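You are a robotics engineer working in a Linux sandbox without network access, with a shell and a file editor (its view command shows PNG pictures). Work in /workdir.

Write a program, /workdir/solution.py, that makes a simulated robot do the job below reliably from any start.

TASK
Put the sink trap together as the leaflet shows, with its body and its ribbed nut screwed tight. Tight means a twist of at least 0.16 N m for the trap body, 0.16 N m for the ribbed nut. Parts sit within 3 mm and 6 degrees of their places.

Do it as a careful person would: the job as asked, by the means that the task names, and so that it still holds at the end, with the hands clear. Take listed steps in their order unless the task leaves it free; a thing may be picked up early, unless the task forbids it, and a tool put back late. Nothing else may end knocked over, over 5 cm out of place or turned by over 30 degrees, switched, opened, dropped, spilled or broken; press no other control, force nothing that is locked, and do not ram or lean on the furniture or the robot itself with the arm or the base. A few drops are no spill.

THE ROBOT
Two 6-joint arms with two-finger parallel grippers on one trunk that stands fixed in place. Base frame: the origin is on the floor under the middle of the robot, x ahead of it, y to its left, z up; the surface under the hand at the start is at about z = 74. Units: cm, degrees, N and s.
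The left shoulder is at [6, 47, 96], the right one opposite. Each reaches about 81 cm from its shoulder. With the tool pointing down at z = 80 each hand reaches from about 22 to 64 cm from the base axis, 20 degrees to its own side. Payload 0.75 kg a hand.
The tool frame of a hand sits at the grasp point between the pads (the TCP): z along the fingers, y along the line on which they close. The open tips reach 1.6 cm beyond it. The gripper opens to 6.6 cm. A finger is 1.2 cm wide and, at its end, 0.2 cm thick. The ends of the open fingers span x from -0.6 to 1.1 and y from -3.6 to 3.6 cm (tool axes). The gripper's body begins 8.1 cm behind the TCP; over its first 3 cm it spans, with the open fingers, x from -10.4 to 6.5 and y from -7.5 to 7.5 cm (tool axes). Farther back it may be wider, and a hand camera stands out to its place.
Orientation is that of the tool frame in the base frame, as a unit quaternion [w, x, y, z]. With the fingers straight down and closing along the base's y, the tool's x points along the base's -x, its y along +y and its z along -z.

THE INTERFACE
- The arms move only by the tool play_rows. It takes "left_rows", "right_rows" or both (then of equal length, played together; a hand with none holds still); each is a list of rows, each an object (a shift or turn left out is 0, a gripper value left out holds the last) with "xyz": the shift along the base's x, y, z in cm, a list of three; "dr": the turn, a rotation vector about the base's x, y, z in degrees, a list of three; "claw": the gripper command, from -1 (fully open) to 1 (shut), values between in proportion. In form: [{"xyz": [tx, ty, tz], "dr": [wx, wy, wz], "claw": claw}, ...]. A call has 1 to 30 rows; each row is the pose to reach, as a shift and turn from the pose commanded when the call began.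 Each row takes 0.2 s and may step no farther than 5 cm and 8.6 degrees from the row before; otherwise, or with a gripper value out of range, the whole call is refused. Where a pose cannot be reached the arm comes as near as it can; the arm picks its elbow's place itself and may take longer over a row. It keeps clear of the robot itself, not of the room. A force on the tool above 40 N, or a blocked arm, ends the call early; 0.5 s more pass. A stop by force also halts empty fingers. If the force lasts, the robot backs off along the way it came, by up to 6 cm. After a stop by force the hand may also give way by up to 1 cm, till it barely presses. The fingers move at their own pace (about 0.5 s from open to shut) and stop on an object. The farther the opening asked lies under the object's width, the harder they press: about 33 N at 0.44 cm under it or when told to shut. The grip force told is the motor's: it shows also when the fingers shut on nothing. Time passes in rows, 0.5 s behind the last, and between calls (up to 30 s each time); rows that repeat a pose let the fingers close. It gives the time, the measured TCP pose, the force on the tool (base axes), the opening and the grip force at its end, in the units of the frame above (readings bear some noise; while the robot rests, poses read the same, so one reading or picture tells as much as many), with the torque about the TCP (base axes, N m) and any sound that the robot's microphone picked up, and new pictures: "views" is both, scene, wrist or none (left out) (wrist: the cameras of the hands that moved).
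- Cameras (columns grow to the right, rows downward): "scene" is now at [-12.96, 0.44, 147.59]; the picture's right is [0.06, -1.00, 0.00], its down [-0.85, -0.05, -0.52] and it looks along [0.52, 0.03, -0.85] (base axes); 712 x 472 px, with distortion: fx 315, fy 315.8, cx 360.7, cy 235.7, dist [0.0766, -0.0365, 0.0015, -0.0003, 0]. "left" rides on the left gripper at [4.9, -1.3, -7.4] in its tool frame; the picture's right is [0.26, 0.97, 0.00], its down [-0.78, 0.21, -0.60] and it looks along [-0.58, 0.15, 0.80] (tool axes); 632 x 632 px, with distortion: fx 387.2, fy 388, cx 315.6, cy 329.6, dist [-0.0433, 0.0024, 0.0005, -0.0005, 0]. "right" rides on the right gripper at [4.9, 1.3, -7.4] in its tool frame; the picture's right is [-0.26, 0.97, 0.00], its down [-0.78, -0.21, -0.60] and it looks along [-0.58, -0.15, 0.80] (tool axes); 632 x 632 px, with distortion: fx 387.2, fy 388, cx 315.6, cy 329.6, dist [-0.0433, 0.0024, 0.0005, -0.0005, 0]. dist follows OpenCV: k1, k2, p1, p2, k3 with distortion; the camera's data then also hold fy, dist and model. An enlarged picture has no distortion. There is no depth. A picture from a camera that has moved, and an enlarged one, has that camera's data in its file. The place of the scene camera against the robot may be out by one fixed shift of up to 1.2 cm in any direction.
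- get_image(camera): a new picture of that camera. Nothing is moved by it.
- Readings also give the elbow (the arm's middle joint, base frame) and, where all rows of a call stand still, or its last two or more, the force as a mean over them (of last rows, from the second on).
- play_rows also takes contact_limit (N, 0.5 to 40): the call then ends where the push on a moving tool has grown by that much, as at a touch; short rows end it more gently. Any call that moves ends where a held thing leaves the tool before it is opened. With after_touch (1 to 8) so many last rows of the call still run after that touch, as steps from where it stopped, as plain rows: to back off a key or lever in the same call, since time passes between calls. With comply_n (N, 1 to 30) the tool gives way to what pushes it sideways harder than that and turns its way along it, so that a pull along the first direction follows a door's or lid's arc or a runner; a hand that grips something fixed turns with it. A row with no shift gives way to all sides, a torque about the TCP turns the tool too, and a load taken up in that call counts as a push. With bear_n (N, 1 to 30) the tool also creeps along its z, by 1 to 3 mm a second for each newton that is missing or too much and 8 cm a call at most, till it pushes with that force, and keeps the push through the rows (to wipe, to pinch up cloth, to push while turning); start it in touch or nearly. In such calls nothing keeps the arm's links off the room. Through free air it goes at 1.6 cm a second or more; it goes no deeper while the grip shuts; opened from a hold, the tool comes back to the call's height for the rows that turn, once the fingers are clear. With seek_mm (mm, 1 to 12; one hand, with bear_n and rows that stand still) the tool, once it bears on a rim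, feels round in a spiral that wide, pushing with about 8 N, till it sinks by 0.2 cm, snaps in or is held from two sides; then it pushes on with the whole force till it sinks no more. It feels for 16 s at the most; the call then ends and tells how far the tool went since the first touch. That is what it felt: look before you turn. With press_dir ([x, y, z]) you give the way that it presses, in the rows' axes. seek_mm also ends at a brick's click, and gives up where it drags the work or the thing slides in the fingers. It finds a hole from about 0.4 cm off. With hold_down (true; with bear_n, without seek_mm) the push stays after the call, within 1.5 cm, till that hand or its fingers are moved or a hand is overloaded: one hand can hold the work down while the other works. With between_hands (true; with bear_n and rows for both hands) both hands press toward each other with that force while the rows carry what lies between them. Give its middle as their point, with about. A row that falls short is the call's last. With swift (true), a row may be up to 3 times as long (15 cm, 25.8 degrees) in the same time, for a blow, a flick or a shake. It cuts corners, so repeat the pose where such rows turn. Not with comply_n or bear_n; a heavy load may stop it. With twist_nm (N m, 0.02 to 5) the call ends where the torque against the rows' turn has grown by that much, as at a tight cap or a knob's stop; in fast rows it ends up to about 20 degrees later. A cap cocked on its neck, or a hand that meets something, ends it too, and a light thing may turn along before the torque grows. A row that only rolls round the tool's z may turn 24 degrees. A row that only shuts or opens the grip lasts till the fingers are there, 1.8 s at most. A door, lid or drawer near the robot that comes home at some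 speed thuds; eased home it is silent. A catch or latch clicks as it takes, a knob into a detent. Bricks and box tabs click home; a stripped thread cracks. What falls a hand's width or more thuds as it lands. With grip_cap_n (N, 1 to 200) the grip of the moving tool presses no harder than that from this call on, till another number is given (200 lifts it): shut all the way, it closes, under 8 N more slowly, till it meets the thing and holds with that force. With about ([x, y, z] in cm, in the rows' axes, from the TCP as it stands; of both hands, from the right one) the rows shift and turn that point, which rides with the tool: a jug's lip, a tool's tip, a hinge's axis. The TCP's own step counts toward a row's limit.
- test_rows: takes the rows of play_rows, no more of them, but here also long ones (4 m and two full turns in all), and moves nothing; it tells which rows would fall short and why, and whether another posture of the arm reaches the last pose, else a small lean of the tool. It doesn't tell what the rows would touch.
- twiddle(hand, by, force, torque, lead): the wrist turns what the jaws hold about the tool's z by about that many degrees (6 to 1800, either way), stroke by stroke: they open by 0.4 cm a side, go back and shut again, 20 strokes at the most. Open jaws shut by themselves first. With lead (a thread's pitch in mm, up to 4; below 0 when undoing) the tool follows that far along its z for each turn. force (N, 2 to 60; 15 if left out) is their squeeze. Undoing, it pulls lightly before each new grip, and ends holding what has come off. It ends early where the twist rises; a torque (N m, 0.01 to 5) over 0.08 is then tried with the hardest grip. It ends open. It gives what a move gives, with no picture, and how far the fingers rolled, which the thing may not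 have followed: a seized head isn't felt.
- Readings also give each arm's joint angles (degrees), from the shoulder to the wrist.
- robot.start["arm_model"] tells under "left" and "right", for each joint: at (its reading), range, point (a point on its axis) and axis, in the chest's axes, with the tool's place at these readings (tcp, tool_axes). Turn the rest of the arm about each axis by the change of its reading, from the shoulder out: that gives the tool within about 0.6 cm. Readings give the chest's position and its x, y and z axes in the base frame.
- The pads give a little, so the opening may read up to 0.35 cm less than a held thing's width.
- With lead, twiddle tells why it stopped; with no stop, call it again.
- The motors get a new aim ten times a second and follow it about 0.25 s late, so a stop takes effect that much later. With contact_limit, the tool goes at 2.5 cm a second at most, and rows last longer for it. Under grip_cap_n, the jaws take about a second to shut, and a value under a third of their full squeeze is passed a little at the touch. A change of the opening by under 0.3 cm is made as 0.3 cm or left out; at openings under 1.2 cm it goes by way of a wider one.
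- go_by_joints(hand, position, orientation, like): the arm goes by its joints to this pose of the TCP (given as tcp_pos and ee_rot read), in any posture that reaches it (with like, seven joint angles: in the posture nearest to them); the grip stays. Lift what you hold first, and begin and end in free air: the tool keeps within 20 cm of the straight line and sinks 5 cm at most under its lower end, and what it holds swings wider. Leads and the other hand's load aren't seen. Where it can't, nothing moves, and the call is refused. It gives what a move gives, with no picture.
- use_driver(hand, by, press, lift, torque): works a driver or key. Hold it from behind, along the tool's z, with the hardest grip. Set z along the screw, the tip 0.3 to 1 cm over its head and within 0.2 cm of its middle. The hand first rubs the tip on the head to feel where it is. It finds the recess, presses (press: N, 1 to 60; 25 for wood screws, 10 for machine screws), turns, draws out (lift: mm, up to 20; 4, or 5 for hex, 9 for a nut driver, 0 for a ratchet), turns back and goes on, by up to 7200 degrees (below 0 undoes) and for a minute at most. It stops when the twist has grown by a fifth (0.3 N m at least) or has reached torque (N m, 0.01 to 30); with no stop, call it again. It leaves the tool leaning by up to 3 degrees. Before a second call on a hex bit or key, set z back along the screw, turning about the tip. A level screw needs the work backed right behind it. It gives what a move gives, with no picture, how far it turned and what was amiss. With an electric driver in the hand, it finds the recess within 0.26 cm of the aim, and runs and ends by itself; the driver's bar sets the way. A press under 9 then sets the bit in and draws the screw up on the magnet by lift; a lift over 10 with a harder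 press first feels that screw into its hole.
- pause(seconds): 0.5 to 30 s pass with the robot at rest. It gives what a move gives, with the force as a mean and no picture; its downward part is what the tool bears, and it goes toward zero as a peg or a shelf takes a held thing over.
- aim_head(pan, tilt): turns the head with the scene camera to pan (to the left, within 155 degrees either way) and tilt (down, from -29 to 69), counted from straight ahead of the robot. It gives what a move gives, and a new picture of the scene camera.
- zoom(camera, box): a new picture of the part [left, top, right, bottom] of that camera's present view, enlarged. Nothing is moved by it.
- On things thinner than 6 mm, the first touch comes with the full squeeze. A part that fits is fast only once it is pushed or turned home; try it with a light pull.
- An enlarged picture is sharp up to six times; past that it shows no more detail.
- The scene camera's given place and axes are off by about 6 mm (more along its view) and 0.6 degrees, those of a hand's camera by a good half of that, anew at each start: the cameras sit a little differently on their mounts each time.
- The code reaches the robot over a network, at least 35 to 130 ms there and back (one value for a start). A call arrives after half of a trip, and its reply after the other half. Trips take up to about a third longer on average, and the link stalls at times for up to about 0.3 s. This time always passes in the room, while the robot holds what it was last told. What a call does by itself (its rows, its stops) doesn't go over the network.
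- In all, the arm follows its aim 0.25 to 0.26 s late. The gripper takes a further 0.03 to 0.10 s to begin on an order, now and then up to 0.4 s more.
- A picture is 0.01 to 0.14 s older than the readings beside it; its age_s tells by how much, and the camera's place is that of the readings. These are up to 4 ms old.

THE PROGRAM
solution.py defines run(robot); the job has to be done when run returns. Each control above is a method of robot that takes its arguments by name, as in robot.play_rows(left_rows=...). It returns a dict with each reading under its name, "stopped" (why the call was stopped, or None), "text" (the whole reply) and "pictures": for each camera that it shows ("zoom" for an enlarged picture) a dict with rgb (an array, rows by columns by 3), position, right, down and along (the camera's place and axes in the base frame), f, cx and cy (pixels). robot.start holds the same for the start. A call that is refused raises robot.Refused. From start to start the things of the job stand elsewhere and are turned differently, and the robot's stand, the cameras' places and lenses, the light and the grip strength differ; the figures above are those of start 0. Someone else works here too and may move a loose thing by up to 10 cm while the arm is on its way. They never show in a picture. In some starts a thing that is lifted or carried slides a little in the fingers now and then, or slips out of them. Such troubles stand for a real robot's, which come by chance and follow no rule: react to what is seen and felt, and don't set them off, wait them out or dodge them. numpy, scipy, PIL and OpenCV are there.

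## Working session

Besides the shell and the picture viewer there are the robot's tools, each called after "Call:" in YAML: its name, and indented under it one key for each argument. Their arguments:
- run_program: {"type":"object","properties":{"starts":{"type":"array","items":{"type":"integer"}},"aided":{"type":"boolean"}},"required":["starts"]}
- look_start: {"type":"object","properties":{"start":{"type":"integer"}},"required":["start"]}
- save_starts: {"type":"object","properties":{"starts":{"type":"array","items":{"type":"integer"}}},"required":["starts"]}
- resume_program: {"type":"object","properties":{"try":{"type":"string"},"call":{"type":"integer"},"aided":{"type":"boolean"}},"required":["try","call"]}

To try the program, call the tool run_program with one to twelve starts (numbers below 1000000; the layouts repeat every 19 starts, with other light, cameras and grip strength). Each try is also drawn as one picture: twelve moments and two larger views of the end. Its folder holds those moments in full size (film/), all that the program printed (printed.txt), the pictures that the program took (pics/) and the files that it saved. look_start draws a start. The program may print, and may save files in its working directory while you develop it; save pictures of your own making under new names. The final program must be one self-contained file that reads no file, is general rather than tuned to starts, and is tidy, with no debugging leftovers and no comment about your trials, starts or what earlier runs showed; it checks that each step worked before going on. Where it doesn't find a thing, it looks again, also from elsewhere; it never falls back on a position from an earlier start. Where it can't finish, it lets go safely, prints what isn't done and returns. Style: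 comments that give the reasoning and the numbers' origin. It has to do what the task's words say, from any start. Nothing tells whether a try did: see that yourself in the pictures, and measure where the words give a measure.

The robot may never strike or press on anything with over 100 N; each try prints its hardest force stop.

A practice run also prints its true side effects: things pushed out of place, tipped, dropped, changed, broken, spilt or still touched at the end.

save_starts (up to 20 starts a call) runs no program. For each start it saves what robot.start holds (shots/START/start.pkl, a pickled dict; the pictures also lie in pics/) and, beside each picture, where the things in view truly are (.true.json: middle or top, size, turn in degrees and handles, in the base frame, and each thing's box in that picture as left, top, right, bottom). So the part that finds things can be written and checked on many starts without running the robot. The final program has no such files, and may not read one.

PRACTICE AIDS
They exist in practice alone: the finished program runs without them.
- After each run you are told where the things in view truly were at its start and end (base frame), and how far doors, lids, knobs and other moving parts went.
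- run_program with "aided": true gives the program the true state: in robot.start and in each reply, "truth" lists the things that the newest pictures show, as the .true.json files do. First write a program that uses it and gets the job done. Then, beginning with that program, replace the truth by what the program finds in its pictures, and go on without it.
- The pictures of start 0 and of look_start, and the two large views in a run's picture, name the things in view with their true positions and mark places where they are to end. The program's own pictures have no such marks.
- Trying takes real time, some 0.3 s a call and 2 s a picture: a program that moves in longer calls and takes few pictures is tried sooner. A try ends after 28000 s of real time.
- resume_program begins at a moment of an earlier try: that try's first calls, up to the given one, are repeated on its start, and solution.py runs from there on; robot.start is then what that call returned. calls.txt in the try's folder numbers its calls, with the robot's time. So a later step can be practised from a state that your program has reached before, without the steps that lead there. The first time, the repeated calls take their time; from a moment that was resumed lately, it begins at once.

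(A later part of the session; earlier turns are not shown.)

```bash
cd /workdir; cat src/f_world*
```

```text
# ------------------------------------------------------------------------------------------
# The workplace: where things are, from the pictures.
# ------------------------------------------------------------------------------------------
TABLE, BOARD, BOARD_SIZE = 74.0, 74.8, np.array([32.0, 86.0])       # the board is 8 mm thick
BARS = 0.8                      # the rings lie on two bars each, this high
# The parts' tints less the board's, and how far they stray with the light and the view.
WHITE, BLACK = (0.05, 0.35, -0.02), (-0.85, 0.25, -0.02)
TINTS = {BOWL: WHITE, BASKET: (-0.7, 0.07, 0.23), SEAL: BLACK, BODY: (0.25, 0.35, -0.02),
         PIPE: (-0.15, 0.27, -0.02), WASHER: (-0.4, 1.15, -0.16), NUT: WHITE, SOCKET: WHITE,
         GRID: (-0.3, 0.37, -0.02), STOPPER: BLACK}
TINT_SPREAD = np.array([0.4, 0.25, 0.1])


def attitudes(shape):
    """The ways in which a part can rest on a flat top, each with whether its bearing matters."""
    ways = [(np.eye(3), shape is BODY)]
    if shape in (BOWL, NUT, SOCKET, GRID):
        ways.append((pitch(180), False))
    if shape is BODY:       # on its side it rolls by 11 degrees either way, till the outlet bears
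        ways += [(turn([90 * way, 0, 0]) @ yaw(-11 * way), True) for way in (1, -1)]
    elif shape not in (SEAL, WASHER, GRID):     # a tapered one lies with its axis off the level
        ways.append((pitch(90 - {BASKET: 3, SOCKET: 11, STOPPER: -19}.get(shape, 0)), True))
    return ways


def resting(shape, axes, middle, level=BOARD):
    """The pose of a part with these axes, its middle over a place and its lowest point on a level."""
    place = np.r_[middle[:2], 0] - axes @ shape.middle
    return pose([*place[:2], level - (shape.skin @ axes[2]).min()], axes)


def tint_misfit(tint, expected):
    return float(np.square((tint - expected) / TINT_SPREAD).sum())


class World:
    def __init__(self, robot):
        self.robot, self.belief = robot, Belief()
        self.arms = [Arm(robot, side, self.belief) for side in ("left", "right")]
        for arm, other in zip(self.arms, self.arms[::-1]):
            arm.other = other
            # The task gives the mounts' errors: some 3 mm and 0.3 degrees.
            arm.camera = self.belief.add(Camera(arm.side, robot.start["pictures"][arm.side], arm),
                                         [0.3, 0.3, 0.4, 0.3, 0.3, 0.3])
            arm.fingers = self.belief.add(Part(FINGERS[1], fingers_at(WIDEST), arm), 0.0)
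        picture = robot.aim_head(pan=0, tilt=50)["pictures"]["scene"]
        self.scene = self.belief.add(Camera("scene", picture), [1.0, 1.0, 1.0, 0.7, 0.7, 0.7])
        self.parts = {shape: self.belief.add(Part(shape), 0.0) for shape in PARTS}
        self.board = None       # its near right and far left corners
        self.bars = []          # points on the bars that the rings lie on
        self.site = None        # where the trap is built
        self.prepared = False   # whether the arms' errors have been learnt

    def picture(self, camera, points=None):
        """A new view from a camera: all of it, or enlarged round some points."""
        wide = camera.wide
        if points is None:
            view = View(self.robot.get_image(camera=camera.name)["pictures"][camera.name])
        else:
            wide.pose = camera.pose
            pixels, size = wide.project(points), np.array([wide.width, wide.height])
            low, high = np.clip(pixels.min(0), 0, size), np.clip(pixels.max(0), 0, size)
            half = size * np.clip(((high - low) / size).max(), 1 / 6, 1) / 2
            middle = np.clip((low + high) / 2, half, size - half)
            frame = np.r_[middle - half, middle + half].astype(int).tolist()
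            view = View(self.robot.zoom(camera=camera.name, box=frame)["pictures"]["zoom"])
        view.camera, view.pose = camera, camera.pose
        return view

    def in_the_way(self, camera, part):
        """All that may hide a part from a camera."""
        things = [other.thing() for other in self.parts.values() if other.found and other is not part]
        for arm in self.arms:
            if part is not arm.fingers:
                things.append(Thing(fingers_at(arm.width), arm.pose))
            if camera is not arm.camera:
                things.append(Thing([(PALM, np.eye(4))], arm.pose))
        return things

    def doubt(self, camera, part):
        """How the part's pose against the camera hangs on the belief, its covariance, and what
        the edges' noise doesn't cover: the models' sizes tell the distance to 0.5 % only."""
        middle, size = apply(part.pose, part.pivot), len(self.belief.cov)
        slope, sight = part.slope(middle, size) - camera.slope(middle, size), middle - camera.pose[:3, 3]
        floor = np.diag(np.square([0.01] * 3 + [0.3] * 3))
        floor[:3, :3] += 0.005 ** 2 * np.outer(sight, sight)
        return slope, slope @ self.belief.cov @ slope.T, floor

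    def fit(self, view, part):
        """A part's outline laid on a view's edges near where it is believed to be; None where too
        little of it would show to tell."""
        view.pose, thing = view.camera.pose, part.thing()
        others = self.in_the_way(view.camera, part)
        if thing.outline(view, others)[3].sum() < 6:
            return None
        _, doubt, floor = self.doubt(view.camera, part)
        locate(view, thing, others, 2.5 * doubt + 9 * floor)
        return thing

    def measure(self, view, part):
        """Learn from a part's fit.  Returns whether it is there, or None if the view can't tell."""
        thing = self.fit(view, part)
        # A true fit has 50 to 90 % of its outline on edges, the bare board gives under 20 %.
        return thing and bool(thing.match > 0.4 and thing.seen > 5 and self.learn(view, part, thing))

    def measure_from(self, guesses, spread, views, part):
        """Measure a part anew from the best of several guesses of its pose on its carrier."""
        def merit(guess):
            part.local = guess
            things = [self.fit(view, part) for view in views]
            return sum((thing.match - 0.3) * thing.seen for thing in things if thing)
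        self.belief.forget(part, spread)
        part.local = max(guesses, key=merit) if len(guesses) > 1 else guesses[0]
        return any([self.measure(view, part) for view in views])

    def learn(self, view, part, thing):
        """The filter's update by a fit, unless that lies too far from what was expected."""
        normal, pull = thing.evidence
        normal = normal + 1e-6 * np.eye(6)
        fit, total = inverse(view.pose) @ thing.pose, np.zeros(len(self.belief.cov))
        for _ in range(3):      # the first errors are several degrees, so the update is iterated
            view.pose = view.camera.pose
            slope, doubt, floor = self.doubt(view.camera, part)
            evidence = pull + normal @ (part.thing().motion_to(view.pose @ fit) + slope @ total)
            blend = np.linalg.inv(np.eye(6) + normal @ (doubt + floor))
            surprise = np.linalg.solve(normal, evidence) @ blend @ evidence
            if surprise > 40 and not total.any():       # chance gives some 6, hardly ever 25
                return False
            gain = self.belief.cov @ slope.T @ blend
            self.belief.nudge(gain @ evidence - total)
            total = gain @ evidence
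        cov = self.belief.cov - gain @ normal @ slope @ self.belief.cov
        self.belief.cov = (cov + cov.T) / 2
        return True

    def find_board(self):
        """The board is the rectangle of its size that is bluest inside its rim against outside."""
        view = self.picture(self.scene)
        ground = np.stack(np.meshgrid(np.arange(10, 90, 0.5), np.arange(-70, 70, 0.5), [BOARD],
                                      indexing="ij"), -1)[:, :, 0]
        pixels = view.project(ground.reshape(-1, 3)).reshape(*ground.shape[:2], 2).astype(np.float32)
        colour = np.log(cv2.remap(view.rgb, pixels, None, cv2.INTER_LINEAR) + 10.0)
        sizes = [(2 * BOARD_SIZE[::-1] + more).astype(int) for more in (-7, 1, 9)]      # bands of 2 cm
        sums = [cv2.boxFilter(colour[..., 2] - colour[..., 0], -1, size.tolist(), normalize=False)
                for size in sizes]
        inside, outside = np.diff(sums, axis=0) / np.diff(np.prod(sizes, axis=1))[:, None, None]
        best = np.unravel_index(np.argmax(inside - outside), inside.shape)
        if (inside - outside)[best] < 0.1:      # the board gives about 0.3
            raise Trouble("the board isn't to be seen")
        self.board = ground[best][:2] + np.outer([-0.5, 0.5], BOARD_SIZE)

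    def level(self, points, margin=0.0):
        """The height of what lies under some points: the board, taken wider by margin, or the table."""
        over = np.all((points[..., :2] > self.board[0] - margin) & (points[..., :2] < self.board[1] + margin), -1)
        return np.where(over, BOARD, TABLE)

    def places(self, step, margin):
        """Points step apart all over the board and a margin round it."""
        xs, ys = (np.linspace(low - margin, high + margin, int((high - low + 2 * margin) / step) + 2)
                  for low, high in self.board.T)
        return np.array([(x, y, BOARD) for x in xs for y in ys])

    def tiles(self):
        """Four enlarged views that cover the board, and overlap by more than any part's size."""
        x, y = self.board.mean(0)
        return [self.picture(self.scene, np.array([(x + dx, y + along + dy, z) for dy in (-17, 17)
                                                   for dx, z in ((-21, TABLE), (21, TABLE + 6))]))
                for along in (-33, -11, 11, 33)]

    def trap(self):
        return [part for part in self.parts.values() if part.fitted]

    def with_riders(self, part):
        """A part, and for the bowl all that is fitted to it."""
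        return self.trap() if part.shape is BOWL and part.fitted else [part]

    def riders(self, part):
        return [(other.shape, inverse(part.pose) @ other.pose) for other in self.with_riders(part)]

    def tipped(self, shape, place):
        """The axes of a part that stands half over the board's edge near a place, if one is near."""
        beyond = np.r_[self.board[0] - place[:2], place[:2] - self.board[1]]
        angle = np.degrees(np.arcsin(min((BOARD - TABLE) / shape.radius, 0.4)))
        return [turn(angle * heading(270 + 90 * side)) for side in np.flatnonzero(np.abs(beyond) < 6)]

    def candidates(self, views, part, margin):
        """The likeliest poses of a part, or of the trap so far, on the board or within a margin."""
        shape, members = part.shape, self.riders(part)
        ways = [(np.eye(3), self.parts[BODY].fitted)] if len(members) > 1 else attitudes(shape)
        ways = [[yaw(angle) @ axes for angle in range(0, 360, 15 if matters else 360)] for axes, matters in ways]
        # An outline keeps its form over a sixth of the distance from the camera.
        step = min(np.linalg.norm(self.places(4, 0) - views[0].place, axis=1)) / 6
        rough = [[] for _ in range(len(ways) + 1)]
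        for place in self.places(step, margin):
            view = min(views, key=lambda view: view.off_middle(place))
            level = self.level(place, 2.5) + BARS / 2 * (shape in RINGS)
            starts = [(kind, resting(shape, axes, place, level)) for kind, way in enumerate(ways) for axes in way]
            starts += [(-1, resting(shape, axes, place, TABLE)) for axes in self.tipped(shape, place)]
            for kind, start in starts if view.off_middle(place) < 1 else ():
                thing = Thing(members, start)
                for merit, move in slide_search(view, thing, (), 0.6 * step, grain=0.17):
                    moved = view.on_level(view.project(apply(move, thing.middle)), thing.middle[2])[0]
                    if self.level(moved, margin + 3) == BOARD and (kind >= 0 or self.level(moved, -2.5) < BOARD):
                        rough[kind].append((merit, Thing(members, pose(moved - thing.middle) @ start), view))
        board = {view: view.tint(self.places(2, -1)) for view in views}

        def merit_of(match, thing, view):
            return match - 0.1 * tint_misfit(view.tint(thing.face(view)) - board[view], TINTS[shape])
        for kind, entries in enumerate(rough):
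            entries = sorted(entries, key=lambda entry: -entry[0])[:40]
            for _, thing, _ in sorted(entries, key=lambda entry: -merit_of(*entry))[:7]:
                view, start = min(views, key=lambda view: view.off_middle(thing.middle)), thing.pose
                settle(view, thing, (), start, np.diag(np.square(self.spread(part, start))),
                       reaches=(0.5, 0.3, 0.2, 0.12, 0.07, 0.05))
                # The plainest account is preferred: a part that stands, and as it was guessed to.
                # Long edges, as the board's, fit a lying part's sides but not its ends.
                strained = 0.05 * (kind > 0 and shape is not BODY) + 0.004 * abs(lean(thing.pose) - lean(start))
                if thing.seen > 8:
                    yield merit_of((thing.match + thing.least_match) / 2, thing, view) - strained, part, thing, view

    def spread(self, part, at):
        """How well a part's pose is known from its resting on something alone."""
        low = apply(at, part.shape.skin)
        low = low[low[:, 2] < low[:, 2].min() + 1]
        # The scene camera may be out by 1.5 cm, and a part that is over the board's edge tips.
        if (self.level(low, -1.0) < self.level(low, 2.5)).any():
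            return 3, 3, 0.5, 10, 10, 10
        if part.shape in RINGS:         # it may be on its bars or beside them
            return 3, 3, 0.4, 3, 3, 1
        return (3, 3, 0.02, 0.1, 0.1, 10) if abs(at[2, 2]) > 0.99 else (3, 3, 0.1, 3, 3, 10)

    def search(self, views, parts, margin=2.0, least=0.27):
        """Find some parts anywhere.  The fits that account for the most outline come first, and
        what they hide or stand on is no longer open to the others."""
        for part in self.trap():
            part.found = self.parts[BOWL].found
        fits = [fit for part in parts for fit in self.candidates(views, part, margin) if fit[0] > least]
        for _, part, thing, view in sorted(fits, key=lambda fit: (0.2 - fit[0]) * np.sqrt(fit[2].seen)):
            others = self.in_the_way(view.camera, part)
            if (not part.found and len(thing.face(view, others)) > 0.5 * len(thing.face(view))
                    and all(gap(other.members, other.pose, skin(thing.members, thing.pose)) > -0.4
                            for other in others)):
                spread = self.spread(part, thing.pose)
                part.local, part.finder = thing.pose, view.camera
                if spread[3] < 1:
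                    part.local = resting(part.shape, upright(thing.pose)[:3, :3], thing.middle,
                                         self.level(thing.middle))
                self.belief.forget(part, spread)
                part.found = self.learn(view, part, thing)
        for part in self.trap():
            part.found = self.parts[BOWL].found
```

```bash
cd /workdir; cat src/g_plan*
```

```text
# ------------------------------------------------------------------------------------------
# Planning: grips and routes that keep clear of everything.
# ------------------------------------------------------------------------------------------
PINCH = np.array([0.35, 0.0, 1.15])     # the middle of the fingertips, in the tool frame
# Where each part is gripped: its width there and the height on its axis.
GRIPS = {BOWL: (5.8, 3.0), BASKET: (1.0, 6.0), SEAL: (0.34, 0.4), BODY: (3.94, 6.9), PIPE: (3.2, 5.0),
         WASHER: (0.31, 0.48), NUT: (4.92, 1.3), SOCKET: (5.44, 3.5), GRID: (6.0, 1.6), STOPPER: (1.8, 2.6)}
# The rubber rings squash and slide out of a grip across them, so they are pinched by the wall,
# at this radius, with the fingertips level with their underside.
WALLS = {SEAL: 2.73, WASHER: 1.8}
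Plan = collections.namedtuple("Plan", "cost arm grip goal", defaults=(np.inf, None, None, None))


def grips(shape, at):
    """The grips on a part at a pose, as (cost, tool in the part's frame), in groups that differ
    by a turn about its axis.  The fingers point downward and close nearly on the level."""
    up = at[2, :3]
    slants = (0, 10, 20, 30) if shape in RINGS else (0, 15, 25, 35, 45, 55, 65, 75, 90, 115, 135)
    # Slanted by some 28 degrees, the hand's camera looks under the part at what it goes onto.
    liked = 8 if shape in RINGS else 28
    for slant in sorted({*slants, *np.negative(slants) * (shape not in RINGS)}, key=lambda s: abs(s - liked)):
        for wall in (1, -1) if shape in RINGS else (0,):
            group = []
            for side in bearing(up) + np.arange(0, 360, 15):
                axes = yaw(side) @ pitch(-slant) @ DOWN
                if up @ axes[:, 2] < -0.4 and abs(up @ axes[:, 1]) < 0.4:
                    place = GRIPS[shape][1] * UP + wall * WALLS.get(shape, 0) * axes[:, 1]
                    cost = abs(abs(slant) - liked) / 20 + 0.6 * (slant < 0) + 4 * abs(up @ axes[:, 1])
                    group.append((cost, pose(place - axes @ PINCH, axes)))
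            yield group


def spins(at):
    return [at @ pose(axes=yaw(angle)) for angle in range(0, 360, 15)]


def opening(shape):
    return min(GRIPS[shape][0] + (1.0 if shape in RINGS else 2.2), WIDEST)


def hand(width):
    return fingers_at(width) + [(PALM, np.eye(4))]


def skin(members, at):
    return np.concatenate([apply(at @ place, shape.skin) for shape, place in members])


def gap(members, at, points):
    """From some shapes at a pose to the nearest of some points (3 cm if it is farther)."""
    local, least = apply(inverse(at), points), 3.0
    for shape, place in members:
        near = local[np.square(local - apply(place, shape.centre)).sum(1) < (shape.size + 3) ** 2]
        for solid in shape.solids if len(near) else ():
            least = min(least, solid.distance(apply(inverse(place @ solid.frame), near)).min())
    return least


class Room:
    """All that an arm has to keep clear of, as things stand.  The fingers may come right up to
    the parts that are at hand, and those that are gone don't count."""

    def __init__(self, world, arm, at_hand=(), gone=()):
        self.world, self.arm = world, arm
        held = world.with_riders(arm.load) if arm.load else []
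        parts = [part for part in world.parts.values() if (part.found or part.fitted) and part not in held]
        links = arm.other.chain(arm.other.angles)[2]
        rods = np.r_[np.linspace(links[1], links[2], 12), np.linspace(links[2], links[3], 12)]
        self.points = np.concatenate(
            [skin(part.members, part.pose) for part in parts if part not in (*at_hand, *gone)]
            + [skin(hand(arm.other.width), arm.other.pose)]
            + world.bars * (not at_hand or at_hand[0].shape not in RINGS)
            + [rods + 4 * way for way in np.r_[np.eye(3), -np.eye(3)]])
        self.near = np.concatenate([np.zeros((0, 3))] + [skin(part.members, part.pose) for part in at_hand])
        # The leaflet leans back by 30 degrees from 2 cm behind the board, or behind a part that
        # lies there; the wall is 17 cm to the right; the robot's deck and its arms' bases are near.
        (_, right), (far, _) = world.board
        foot = max([far + 1.5] + [skin(part.members, part.pose)[:, 0].max() + 1 for part in parts])
        self.furniture = [Block([(foot + x + 0.45 * z, y, TABLE + z) for x in (0, 50)
                                 for y in (-90, 90) for z in (0, 30)]),
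                          box((-50, 150), (right - 60, right - 16), (0, 200)),
                          box((-50, 17.5), (-90, 90), (0, 83.5)),
                          box((-10, 16), (37, 57), (0, 100)), box((-10, 16), (-57, -37), (0, 100))]

    def clearance(self, angles, width, load=()):
        """The least gap round the forearm, the hand and its load.  The fingertips and the load may
        come down to the ground, so their height counts 1 cm more."""
        tool, _, (_, _, elbow, wrist, _, _) = self.arm.chain(angles)
        palm, rest = skin([(PALM, np.eye(4))], tool), skin(fingers_at(width) + list(load), tool)
        along = np.clip((self.points - elbow) @ unit(wrist - elbow), 0, FOREARM)
        forearm = np.linalg.norm(self.points - elbow - np.outer(along, unit(wrist - elbow)), axis=1).min() - 4
        return min(palm[:, 2].min() - BOARD, (rest[:, 2] - self.world.level(rest, 1)).min() + 1, forearm,
                   gap(hand(width) + list(load), tool, self.points),
                   *[piece.distance(np.r_[palm[::3], rest[::3]]).min() for piece in self.furniture])

    def cost(self, tool):
        """How awkward a pose is for the arm: near a limit, or with the forearm rolled, which brings
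        more joints and their friction into a fine move.  The waist steers best, so the fingers
        had better close across the arm."""
        angles = self.arm.solve(tool)
        freedom = self.arm.freedom(angles)
        return np.inf if freedom < 0 else (4 * max(0, 1 - freedom / 12) ** 2 + (angles[3] / 60) ** 2
                                           + 0.4 * abs(tool[:3, 1] @ heading(angles[0])))

    def best(self, choices, width, lift, bound=np.inf):
        """Of some (cost, tool pose, load, anything) the cheapest cost and its last item, once the
        arm and the clearance are counted, there and on the way down from lift cm higher."""
        best = (bound, None)
        priced = [(cost + self.cost(tool), tool, *rest) for cost, tool, *rest in choices]
        for cost, tool, load, item in sorted(priced, key=lambda choice: choice[0]):
            if cost >= best[0]:
                break
            cost += 0.5 * self.cost(pose(lift * UP) @ tool)
            room = 3.0
            for at in [pose(share * lift * UP) @ tool for share in (0, 0.3, 1)]:
                if cost < best[0] and room > 0.4:
                    room = min(room, self.clearance(self.arm.solve(at), width, load),
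                               gap([(PALM, np.eye(4))], at, self.near),
                               20 * gap(fingers_at(width), at, self.near))
            cost += 4 * max(0, 1.3 - room) + 0.3 * max(0, 2.5 - room)
            if room > 0.4 and cost < best[0]:
                best = (cost, item)
        return best if best[1] is not None else (np.inf, None)

    def route(self, goal, width, load):
        """A path by the joints to some angles, raised by the shoulder just where it has to be."""
        arm = self.arm
        path = np.array([arm.angles] + arm.by_joints(arm.angles, goal))
        places = np.array([arm.tool(angles)[:3, 3] for angles in path])
        gone = np.r_[0, np.cumsum(np.linalg.norm(np.diff(places, axis=0), axis=1)
                                  + 0.2 * np.abs(np.diff(path[:, 3:], axis=0)).max(1))]
        # 2 cm of room covers the corners that the joints cut; the two ends may have less.
        first, last = (self.clearance(angles, width, load) for angles in path[[0, -1]])
        wanted = np.minimum(2.0, np.minimum(first + 0.4 * gone, last + 0.4 * (gone[-1] - gone)) - 0.05)
        lifts = np.zeros(len(path))
        while True:
            smooth = (lifts - 1.2 * np.abs(gone[:, None] - gone)).max(1)
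            raised = path - np.outer(smooth, SHOULDER)
            tight = [i for i, angles in enumerate(raised) if self.clearance(angles, width, load) < wanted[i]]
            if not tight:
                break
            lifts[tight] = smooth[tight] + 2
            if lifts.max() > 40:
                return None
        corners = [path[0], *raised, path[-1]]
        return [step for a, b in zip(corners, corners[1:])
                for step in np.linspace(a, b, int(abs(b[1] - a[1]) / 3) + 2)[1:]
                ] if smooth.any() else list(path[1:])


class Planner(World):
    def plan(self, part, start, goals, lift, bound=np.inf):
        """The best arm and grip to take a part from a pose to one of some goals: on the board, or
        on the trap, coming down from lift cm above."""
        stand_in, gone = Part(part.shape, self.riders(part)), self.with_riders(part)
        stand_in.local, best, width = start, Plan(bound), opening(part.shape)
        for arm in self.arms:
            here = Room(self, arm, [stand_in] + self.trap() * bool(part.carrier), gone)
            there = Room(self, arm, self.trap() * bool(lift), gone)
            for group in grips(part.shape, start):
                cost, grip = here.best([(cost, start @ grip, (), grip) for cost, grip in group], width, 4, best.cost)
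                if grip is not None:
                    load = [(shape, inverse(grip) @ at) for shape, at in stand_in.members]
                    cost, goal = there.best([(cost, goal @ grip, load, goal) for goal in goals],
                                            width, lift or 3, best.cost)
                    best = best if goal is None else Plan(cost, arm, grip, goal)
        return best if best.arm else Plan()

    def elbow_room(self, place, part):
        """The gaps on the level from a place to the other parts, and to the bars."""
        clouds = [skin(other.members, other.pose) for other in self.parts.values()
                  if other.found and other not in self.with_riders(part)]
        return [np.array([np.linalg.norm((cloud - place)[:, :2], axis=1).min() for cloud in group])
                for group in (clouds, self.bars)]

    def reaches(self, place):
        return np.array([length((place - arm.shoulder)[:2]) for arm in self.arms])

    def site_cost(self, place):
        """How poor a place is for building the trap.  An upright hand reaches the nut up to 57 cm
        from its shoulder, a slanted one the top up to 63; a hand needs some 9 cm beside the trap."""
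        parts, bars = self.elbow_room(place, self.parts[BOWL])
        reaches = self.reaches(place)
        return (np.square(np.maximum(reaches - 54, 0)).sum() / 25 + 5 * max(reaches.min() - 56.5, 0)
                + np.square(np.maximum(9 - parts, 0)).sum() / 5 + 5 * np.maximum(4.5 - bars, 0).sum()
                + 100 * (parts < 4).sum())

    def clearings(self, part):
        """Poses in which a part can be set down, with room round it and well within reach."""
        def crowding(place):
            parts, bars = self.elbow_room(place, part)
            room = np.r_[parts, bars + 2, length((place - self.site)[:2]) - 5].min() - part.shape.size
            return 3 * max(0, 4 - room)
        free = [(crowding(place), self.reaches(place), place) for place in self.places(2.5, -1.5 - part.shape.size)]
        places = []
        for whose in ([0], [1], [0, 1]) * 2:        # 44 cm from a shoulder is the most comfortable
            cost, _, place = min(free, key=lambda entry: entry[0] + np.abs(entry[1][whose] - 44).max() / 6)
            free = [entry for entry in free if length(entry[2] - place) > 5]
            places.append((cost, place))
        for cost, place in places:
            towards = bearing(self.arms[np.argmin(self.reaches(place))].shoulder - place)
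            for axes, lies in [(axes, abs(axes[2, 2]) < 0.5) for axes, _ in attitudes(part.shape) if axes[2, 2] > -0.5]:
                # One that lies is easiest to stand up with its top towards the arm.
                for side in (0, -50, 50) if lies else (0,):
                    at = resting(part.shape, yaw(towards + side - bearing(axes[:, 2])) @ axes, place)
                    yield cost, [at] if lies and part.shape is BODY else spins(at)

    def relay(self, part, goals=None, lift=0, bound=np.inf):
        """The best way to set a part down elsewhere, so that it can go on to some goals."""
        best = Plan(bound)
        for cost, stops in sorted(self.clearings(part), key=lambda entry: entry[0]):
            first = self.plan(part, part.pose, stops, 0, best.cost - cost)
            if first.arm:
                cost += first.cost
                cost += self.plan(part, first.goal, goals, lift, best.cost - cost).cost if goals else 0
                best = min(best, first._replace(cost=cost), key=lambda plan: plan.cost)
        return best if best.arm else Plan()
```

```bash
cd /workdir; cat src/h_hands*
```

```text
# ------------------------------------------------------------------------------------------
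# Handling: looking, picking up and putting down.
# ------------------------------------------------------------------------------------------
# How far things may have strayed since they were last seen, the likely case first: a part on the
# board, and one in the fingers (it slides along the pads, and turns about the line between them).
NUDGES = ([0.05, 0.05, 0.01, 0.1, 0.1, 0.5], [0.6, 0.6, 0.3, 4, 4, 8])
SLIDES = ([0.08, 0.01, 0.08, 0.3, 1.5, 0.3], [0.5, 0.05, 0.5, 3, 10, 3])


def corners(points, margin):
    return np.array(list(itertools.product(*zip(points.min(0) - margin, points.max(0) + margin))))


def fits_width(arm, shape):
    """Are the fingers shut on this part?  The pads give by up to 0.35 cm."""
    return max(GRIPS[shape][0] - 0.5, 0.06) < arm.width < GRIPS[shape][0] + 0.3


class Hands(Planner):
    def load_of(self, arm):
        return [(shape, arm.load.local @ at) for shape, at in self.riders(arm.load)] if arm.load else []

    def move(self, arm, path, sinking=False):
        arm.parked = False
        if not arm.follow(path, sinking):
            raise Trouble(f"the {arm.side} arm was stopped ({arm.stopped})")

    def go(self, arm, tool, sinking=False):
        """Take the tool to a pose by a clear route."""
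        end = arm.run_up(tool) if sinking else [arm.solve(tool)]
        if arm.freedom(end[-1]) < -4:
            raise Trouble("a pose is out of reach")
        path = Room(self, arm).route(end[0], arm.width, self.load_of(arm))
        if path is not None:
            self.move(arm, path + end[1:], sinking)
        elif arm.other.parked or arm.other.load:
            raise Trouble("there is no clear way for the arm")
        else:
            self.park(arm.other)
            self.go(arm, tool, sinking)

    def park(self, arm):
        if not arm.parked:
            self.go(arm, arm.parking)
            arm.parked = True

    def withdraw(self, arm, height=None):
        """Rise straight up: by a height, or till the hand and its load are over all beside them."""
        if height is None:
            lowest = skin(fingers_at(arm.width) + self.load_of(arm), arm.pose)[:, 2].min()
            points = Room(self, arm).points
            beside = points[np.linalg.norm((points - apply(arm.pose, PINCH))[:, :2], axis=1) < 4.5]
            height = np.clip(beside[:, 2].max(initial=0) + 1.2 - lowest, 2, 11)
        self.move(arm, arm.straight(arm.pose, pose(height * UP) @ arm.pose))

    def observe_from(self, arm, point):
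        """Put an idle hand's camera where it sees a point from the side, as nearly across the other
        camera's view as may be.  A hand that turns over the point sweeps a circle of 13 cm."""
        room, choices = Room(self, arm), []
        # The point is to show 10 degrees under the picture's middle, below the fingers.
        sight = arm.camera.local[:3, :3] @ unit([0, 0.18, 1])
        for side, slant, far in itertools.product(range(-45, 46, 15), (10, 20, 30, 40), (28, 32, 36)):
            axes = yaw(bearing(point - arm.shoulder) + side) @ pitch(-slant) @ DOWN
            tool = pose(point - axes @ (sight * far + arm.camera.local[:3, 3]), axes)
            apart = abs(wrap(bearing(axes @ sight) - bearing(point - arm.other.camera.pose[:3, 3])))
            choices.append((abs(apart - 90) / 30 + (40 - slant) / 20 + far / 10 + 0.3 * room.cost(tool), tool))
        for cost, tool in sorted(choices, key=lambda choice: choice[0]):
            if (cost < np.inf and room.clearance(arm.solve(tool), arm.width) > 2.5
                    and np.linalg.norm((skin(hand(arm.width), tool) - point)[:, :2], axis=1).min() > 14.5):
                self.go(arm, tool)
                return True
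        return False

    def sight(self, views, part, spreads, hinge=None):
        """Measure a part, granting it ever more freedom till it is seen."""
        for spread in spreads:
            self.belief.loosen(part, spread, hinge)
            if any([self.measure(view, part) for view in views]):
                return True
        return False

    def look_round(self, view):
        """Measure all that stands well inside a view, the nearest first.  Returns who wasn't there.
        While the arm's errors are large a wrong first fit would spoil all the others, so it is
        taken back unless most of them bear it out."""
        middles = {part: apply(part.pose, part.pivot) for part in self.parts.values() if part.found and not part.carrier}
        parts = sorted((part for part in middles if view.off_middle(middles[part]) < 0.9),
                       key=lambda part: length(middles[part] - view.place))
        before = self.belief.copy()
        for first in range(len(parts)):
            there = {part: self.measure(view, part) for part in parts[first:] + parts[:first]}
            absent = [part for part in parts if there[part] is False]
            if sum(map(bool, there.values())) > len(absent):
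                return [part for part in absent if length(middles[part] - view.place) < 35]
            self.belief.revert(before)
        return []

    def calibrate(self, arm):
        """The arm's offsets and its camera's mount are learnt from safely above the parts."""
        (near, right), (_, left) = self.board
        arm.open_to(WIDEST)
        self.measure(self.picture(arm.camera), arm.fingers)
        for x, y, z, side, slant in ((12, 20, 95, -35, 15), (14, 6, 93, -55, 30), (16, 26, 92, 20, 5)):
            tool = pose([near + x, (left + right) / 2 + y * arm.sign, z], yaw(side * arm.sign) @ pitch(-slant) @ DOWN)
            if arm.freedom(arm.solve(tool)) > 3:
                self.go(arm, tool)
                view = self.picture(arm.camera)
                self.look_round(view)
                self.measure(view, arm.fingers)
        self.park(arm)

    def missing(self):
        return [part for part in self.parts.values() if not part.found and not part.carrier]

    def survey(self):
        """With the arms out of the way, see that each thing is where it was, and find what isn't."""
        for arm in self.arms:
            self.park(arm)
        views = self.tiles()
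        for part in self.parts.values():
            if part.found and not part.carrier:
                self.belief.loosen(part, [0.1, 0.1, 0, 0, 0, 0])
                there = self.measure(min(views, key=lambda view: view.off_middle(part.pose[:3, 3])), part)
                # What only a hand's camera could make out isn't expected to show from here.
                part.found = there is not False or part.finder is not self.scene
        self.search(views, self.missing())

    def comb(self, part):
        """Search for a part with the hands' cameras, over the board and the table round it."""
        x, y = self.board.mean(0)
        for arm in sorted(self.arms, key=lambda arm: length(arm.shoulder - part.pose[:3, 3])):
            for aside in (12, 34):
                if not part.found and self.observe_from(arm, np.array([x, y + aside * arm.sign, BOARD])):
                    view = self.picture(arm.camera)
                    for other in self.look_round(view):
                        other.found = other.fitted
                    self.search([view], self.missing(), margin=12, least=0.38)
            self.park(arm)
        if not part.found:
            self.search(self.tiles(), [part], margin=12)

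    def pick(self, part, plan):
        """Look from a little way back and from just above, sink round the part, shut and lift."""
        arm, shape = plan.arm, part.shape
        arm.open_to(opening(shape))
        for back, over in ((5, 2.5), (0, 1.3)):
            tool = part.pose @ plan.grip @ pose([0, 0, -back])
            points = apply(part.pose, shape.skin)
            self.go(arm, pose(max(points[:, 2].max() + over - apply(tool, PINCH)[2], 0) * UP) @ tool, sinking=True)
            if not self.sight([self.picture(arm.camera, corners(points, 1 + back / 5))], part, NUDGES):
                part.found, part.carrier = False, None
                raise Trouble(f"the {shape.name} isn't where it was")
        mark = apply(part.pose @ plan.grip, PINCH)
        arm.glide(mark, PINCH, within=0.06)
        if length(apply(arm.pose, PINCH) - mark) > 0.5:
            raise Trouble(f"the hand met something at the {shape.name}")
        self.close(arm, part)
        self.withdraw(arm)
        if not self.watch(arm, [arm.camera]):
            raise Trouble(f"the {shape.name} isn't seen in the fingers")

    def close(self, arm, part):
        arm.open_to(0.0)
        if not fits_width(arm, part.shape):
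            raise Trouble(f"the fingers didn't get the {part.shape.name}")
        # The fingers centre the part, and a ring's far side tips up by some 5 degrees.
        local = inverse(arm.pose) @ part.pose
        aside = apply(local, GRIPS[part.shape][1] * UP)[1]
        local[1, 3] += np.sign(aside) * WALLS.get(part.shape, 0) - aside
        spread = [0.15, 0.05, 0.15, 1.5, 2.5, 1.5]
        if part.shape in RINGS:
            local, spread = about(PINCH, [-5 * np.sign(aside), 0, 0]) @ local, [0.15, 0.05, 0.1, 4, 3, 3]
        part.local, part.carrier, arm.load = local, arm, part
        self.belief.forget(part, spread, PINCH)

    def watch(self, arm, cameras, points=()):
        """Measure the load.  Returns the views, which also show some points, if it was seen."""
        part = arm.load
        if not fits_width(arm, part.shape):
            raise Trouble(f"the {part.shape.name} slipped out of the fingers")
        region = np.array([*corners(apply(part.pose, part.shape.skin), 0.7), *points])
        views = [self.picture(camera, region) for camera in cameras]
        return views if self.sight(views, part, SLIDES, PINCH) else None

    def release(self, arm, support=None):
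        part, at = arm.load, arm.load.pose
        arm.open_to(opening(part.shape))
        part.local = inverse(support.pose) @ at if support else at
        part.carrier, arm.load = support, None
        self.belief.forget(part, [0.2, 0.2, 0.1, 2, 2, 3])

    def put_down(self, arm, goal):
        """Set the load down on the board, by touch."""
        part = arm.load
        self.go(arm, pose(3 * UP) @ goal @ inverse(part.local), sinking=True)
        seen = self.watch(arm, [arm.camera])
        tool = goal @ inverse(part.local)
        self.move(arm, arm.run_up(pose(2 * UP) @ tool), sinking=True)
        arm.glide(apply(tool, PINCH) - (0.15 if seen else 1.0) * UP, PINCH, within=0.2)
        self.release(arm)
        part.local = pose((part.pose[:3, 3] - goal[:3, 3]) * [1, 1, 0]) @ goal
        self.belief.forget(part, [0.3, 0.3, *self.spread(part, goal)[2:5], 5])
        self.withdraw(arm)
        part.found = self.sight([self.picture(arm.camera)], part, NUDGES)

    def shift(self, part, plan):
        if not plan.arm:
            raise Trouble(f"there is no way to move the {part.shape.name}")
        self.pick(part, plan)
        self.put_down(plan.arm, plan.goal)

    def put_away(self, arm):
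        """Set the load down wherever the grip that the hand has allows."""
        part, room, load = arm.load, Room(self, arm), self.load_of(arm)
        choices = [(cost, goal @ inverse(part.local), load, goal) for cost, goals in self.clearings(part)
                   for goal in goals]
        _, goal = room.best(choices, opening(part.shape), 3)
        if goal is None:
            raise Trouble(f"there is no place for the {part.shape.name}")
        self.put_down(arm, goal)

    def free(self, arm, anywhere):
        """Get a hand empty and clear after a mishap; if need be it sets its load down where it is."""
        arm.settle()
        part = arm.load
        if part and fits_width(arm, part.shape):
            if not anywhere:
                self.withdraw(arm)
                return self.put_away(arm)
            arm.glide(apply(arm.pose, PINCH) * [1, 1, 0] + TABLE * UP, PINCH, within=0.5)
        if part:
            self.release(arm)
            part.found = False
        if not arm.parked:
            arm.open_to(arm.width + 2)
            self.withdraw(arm)
```

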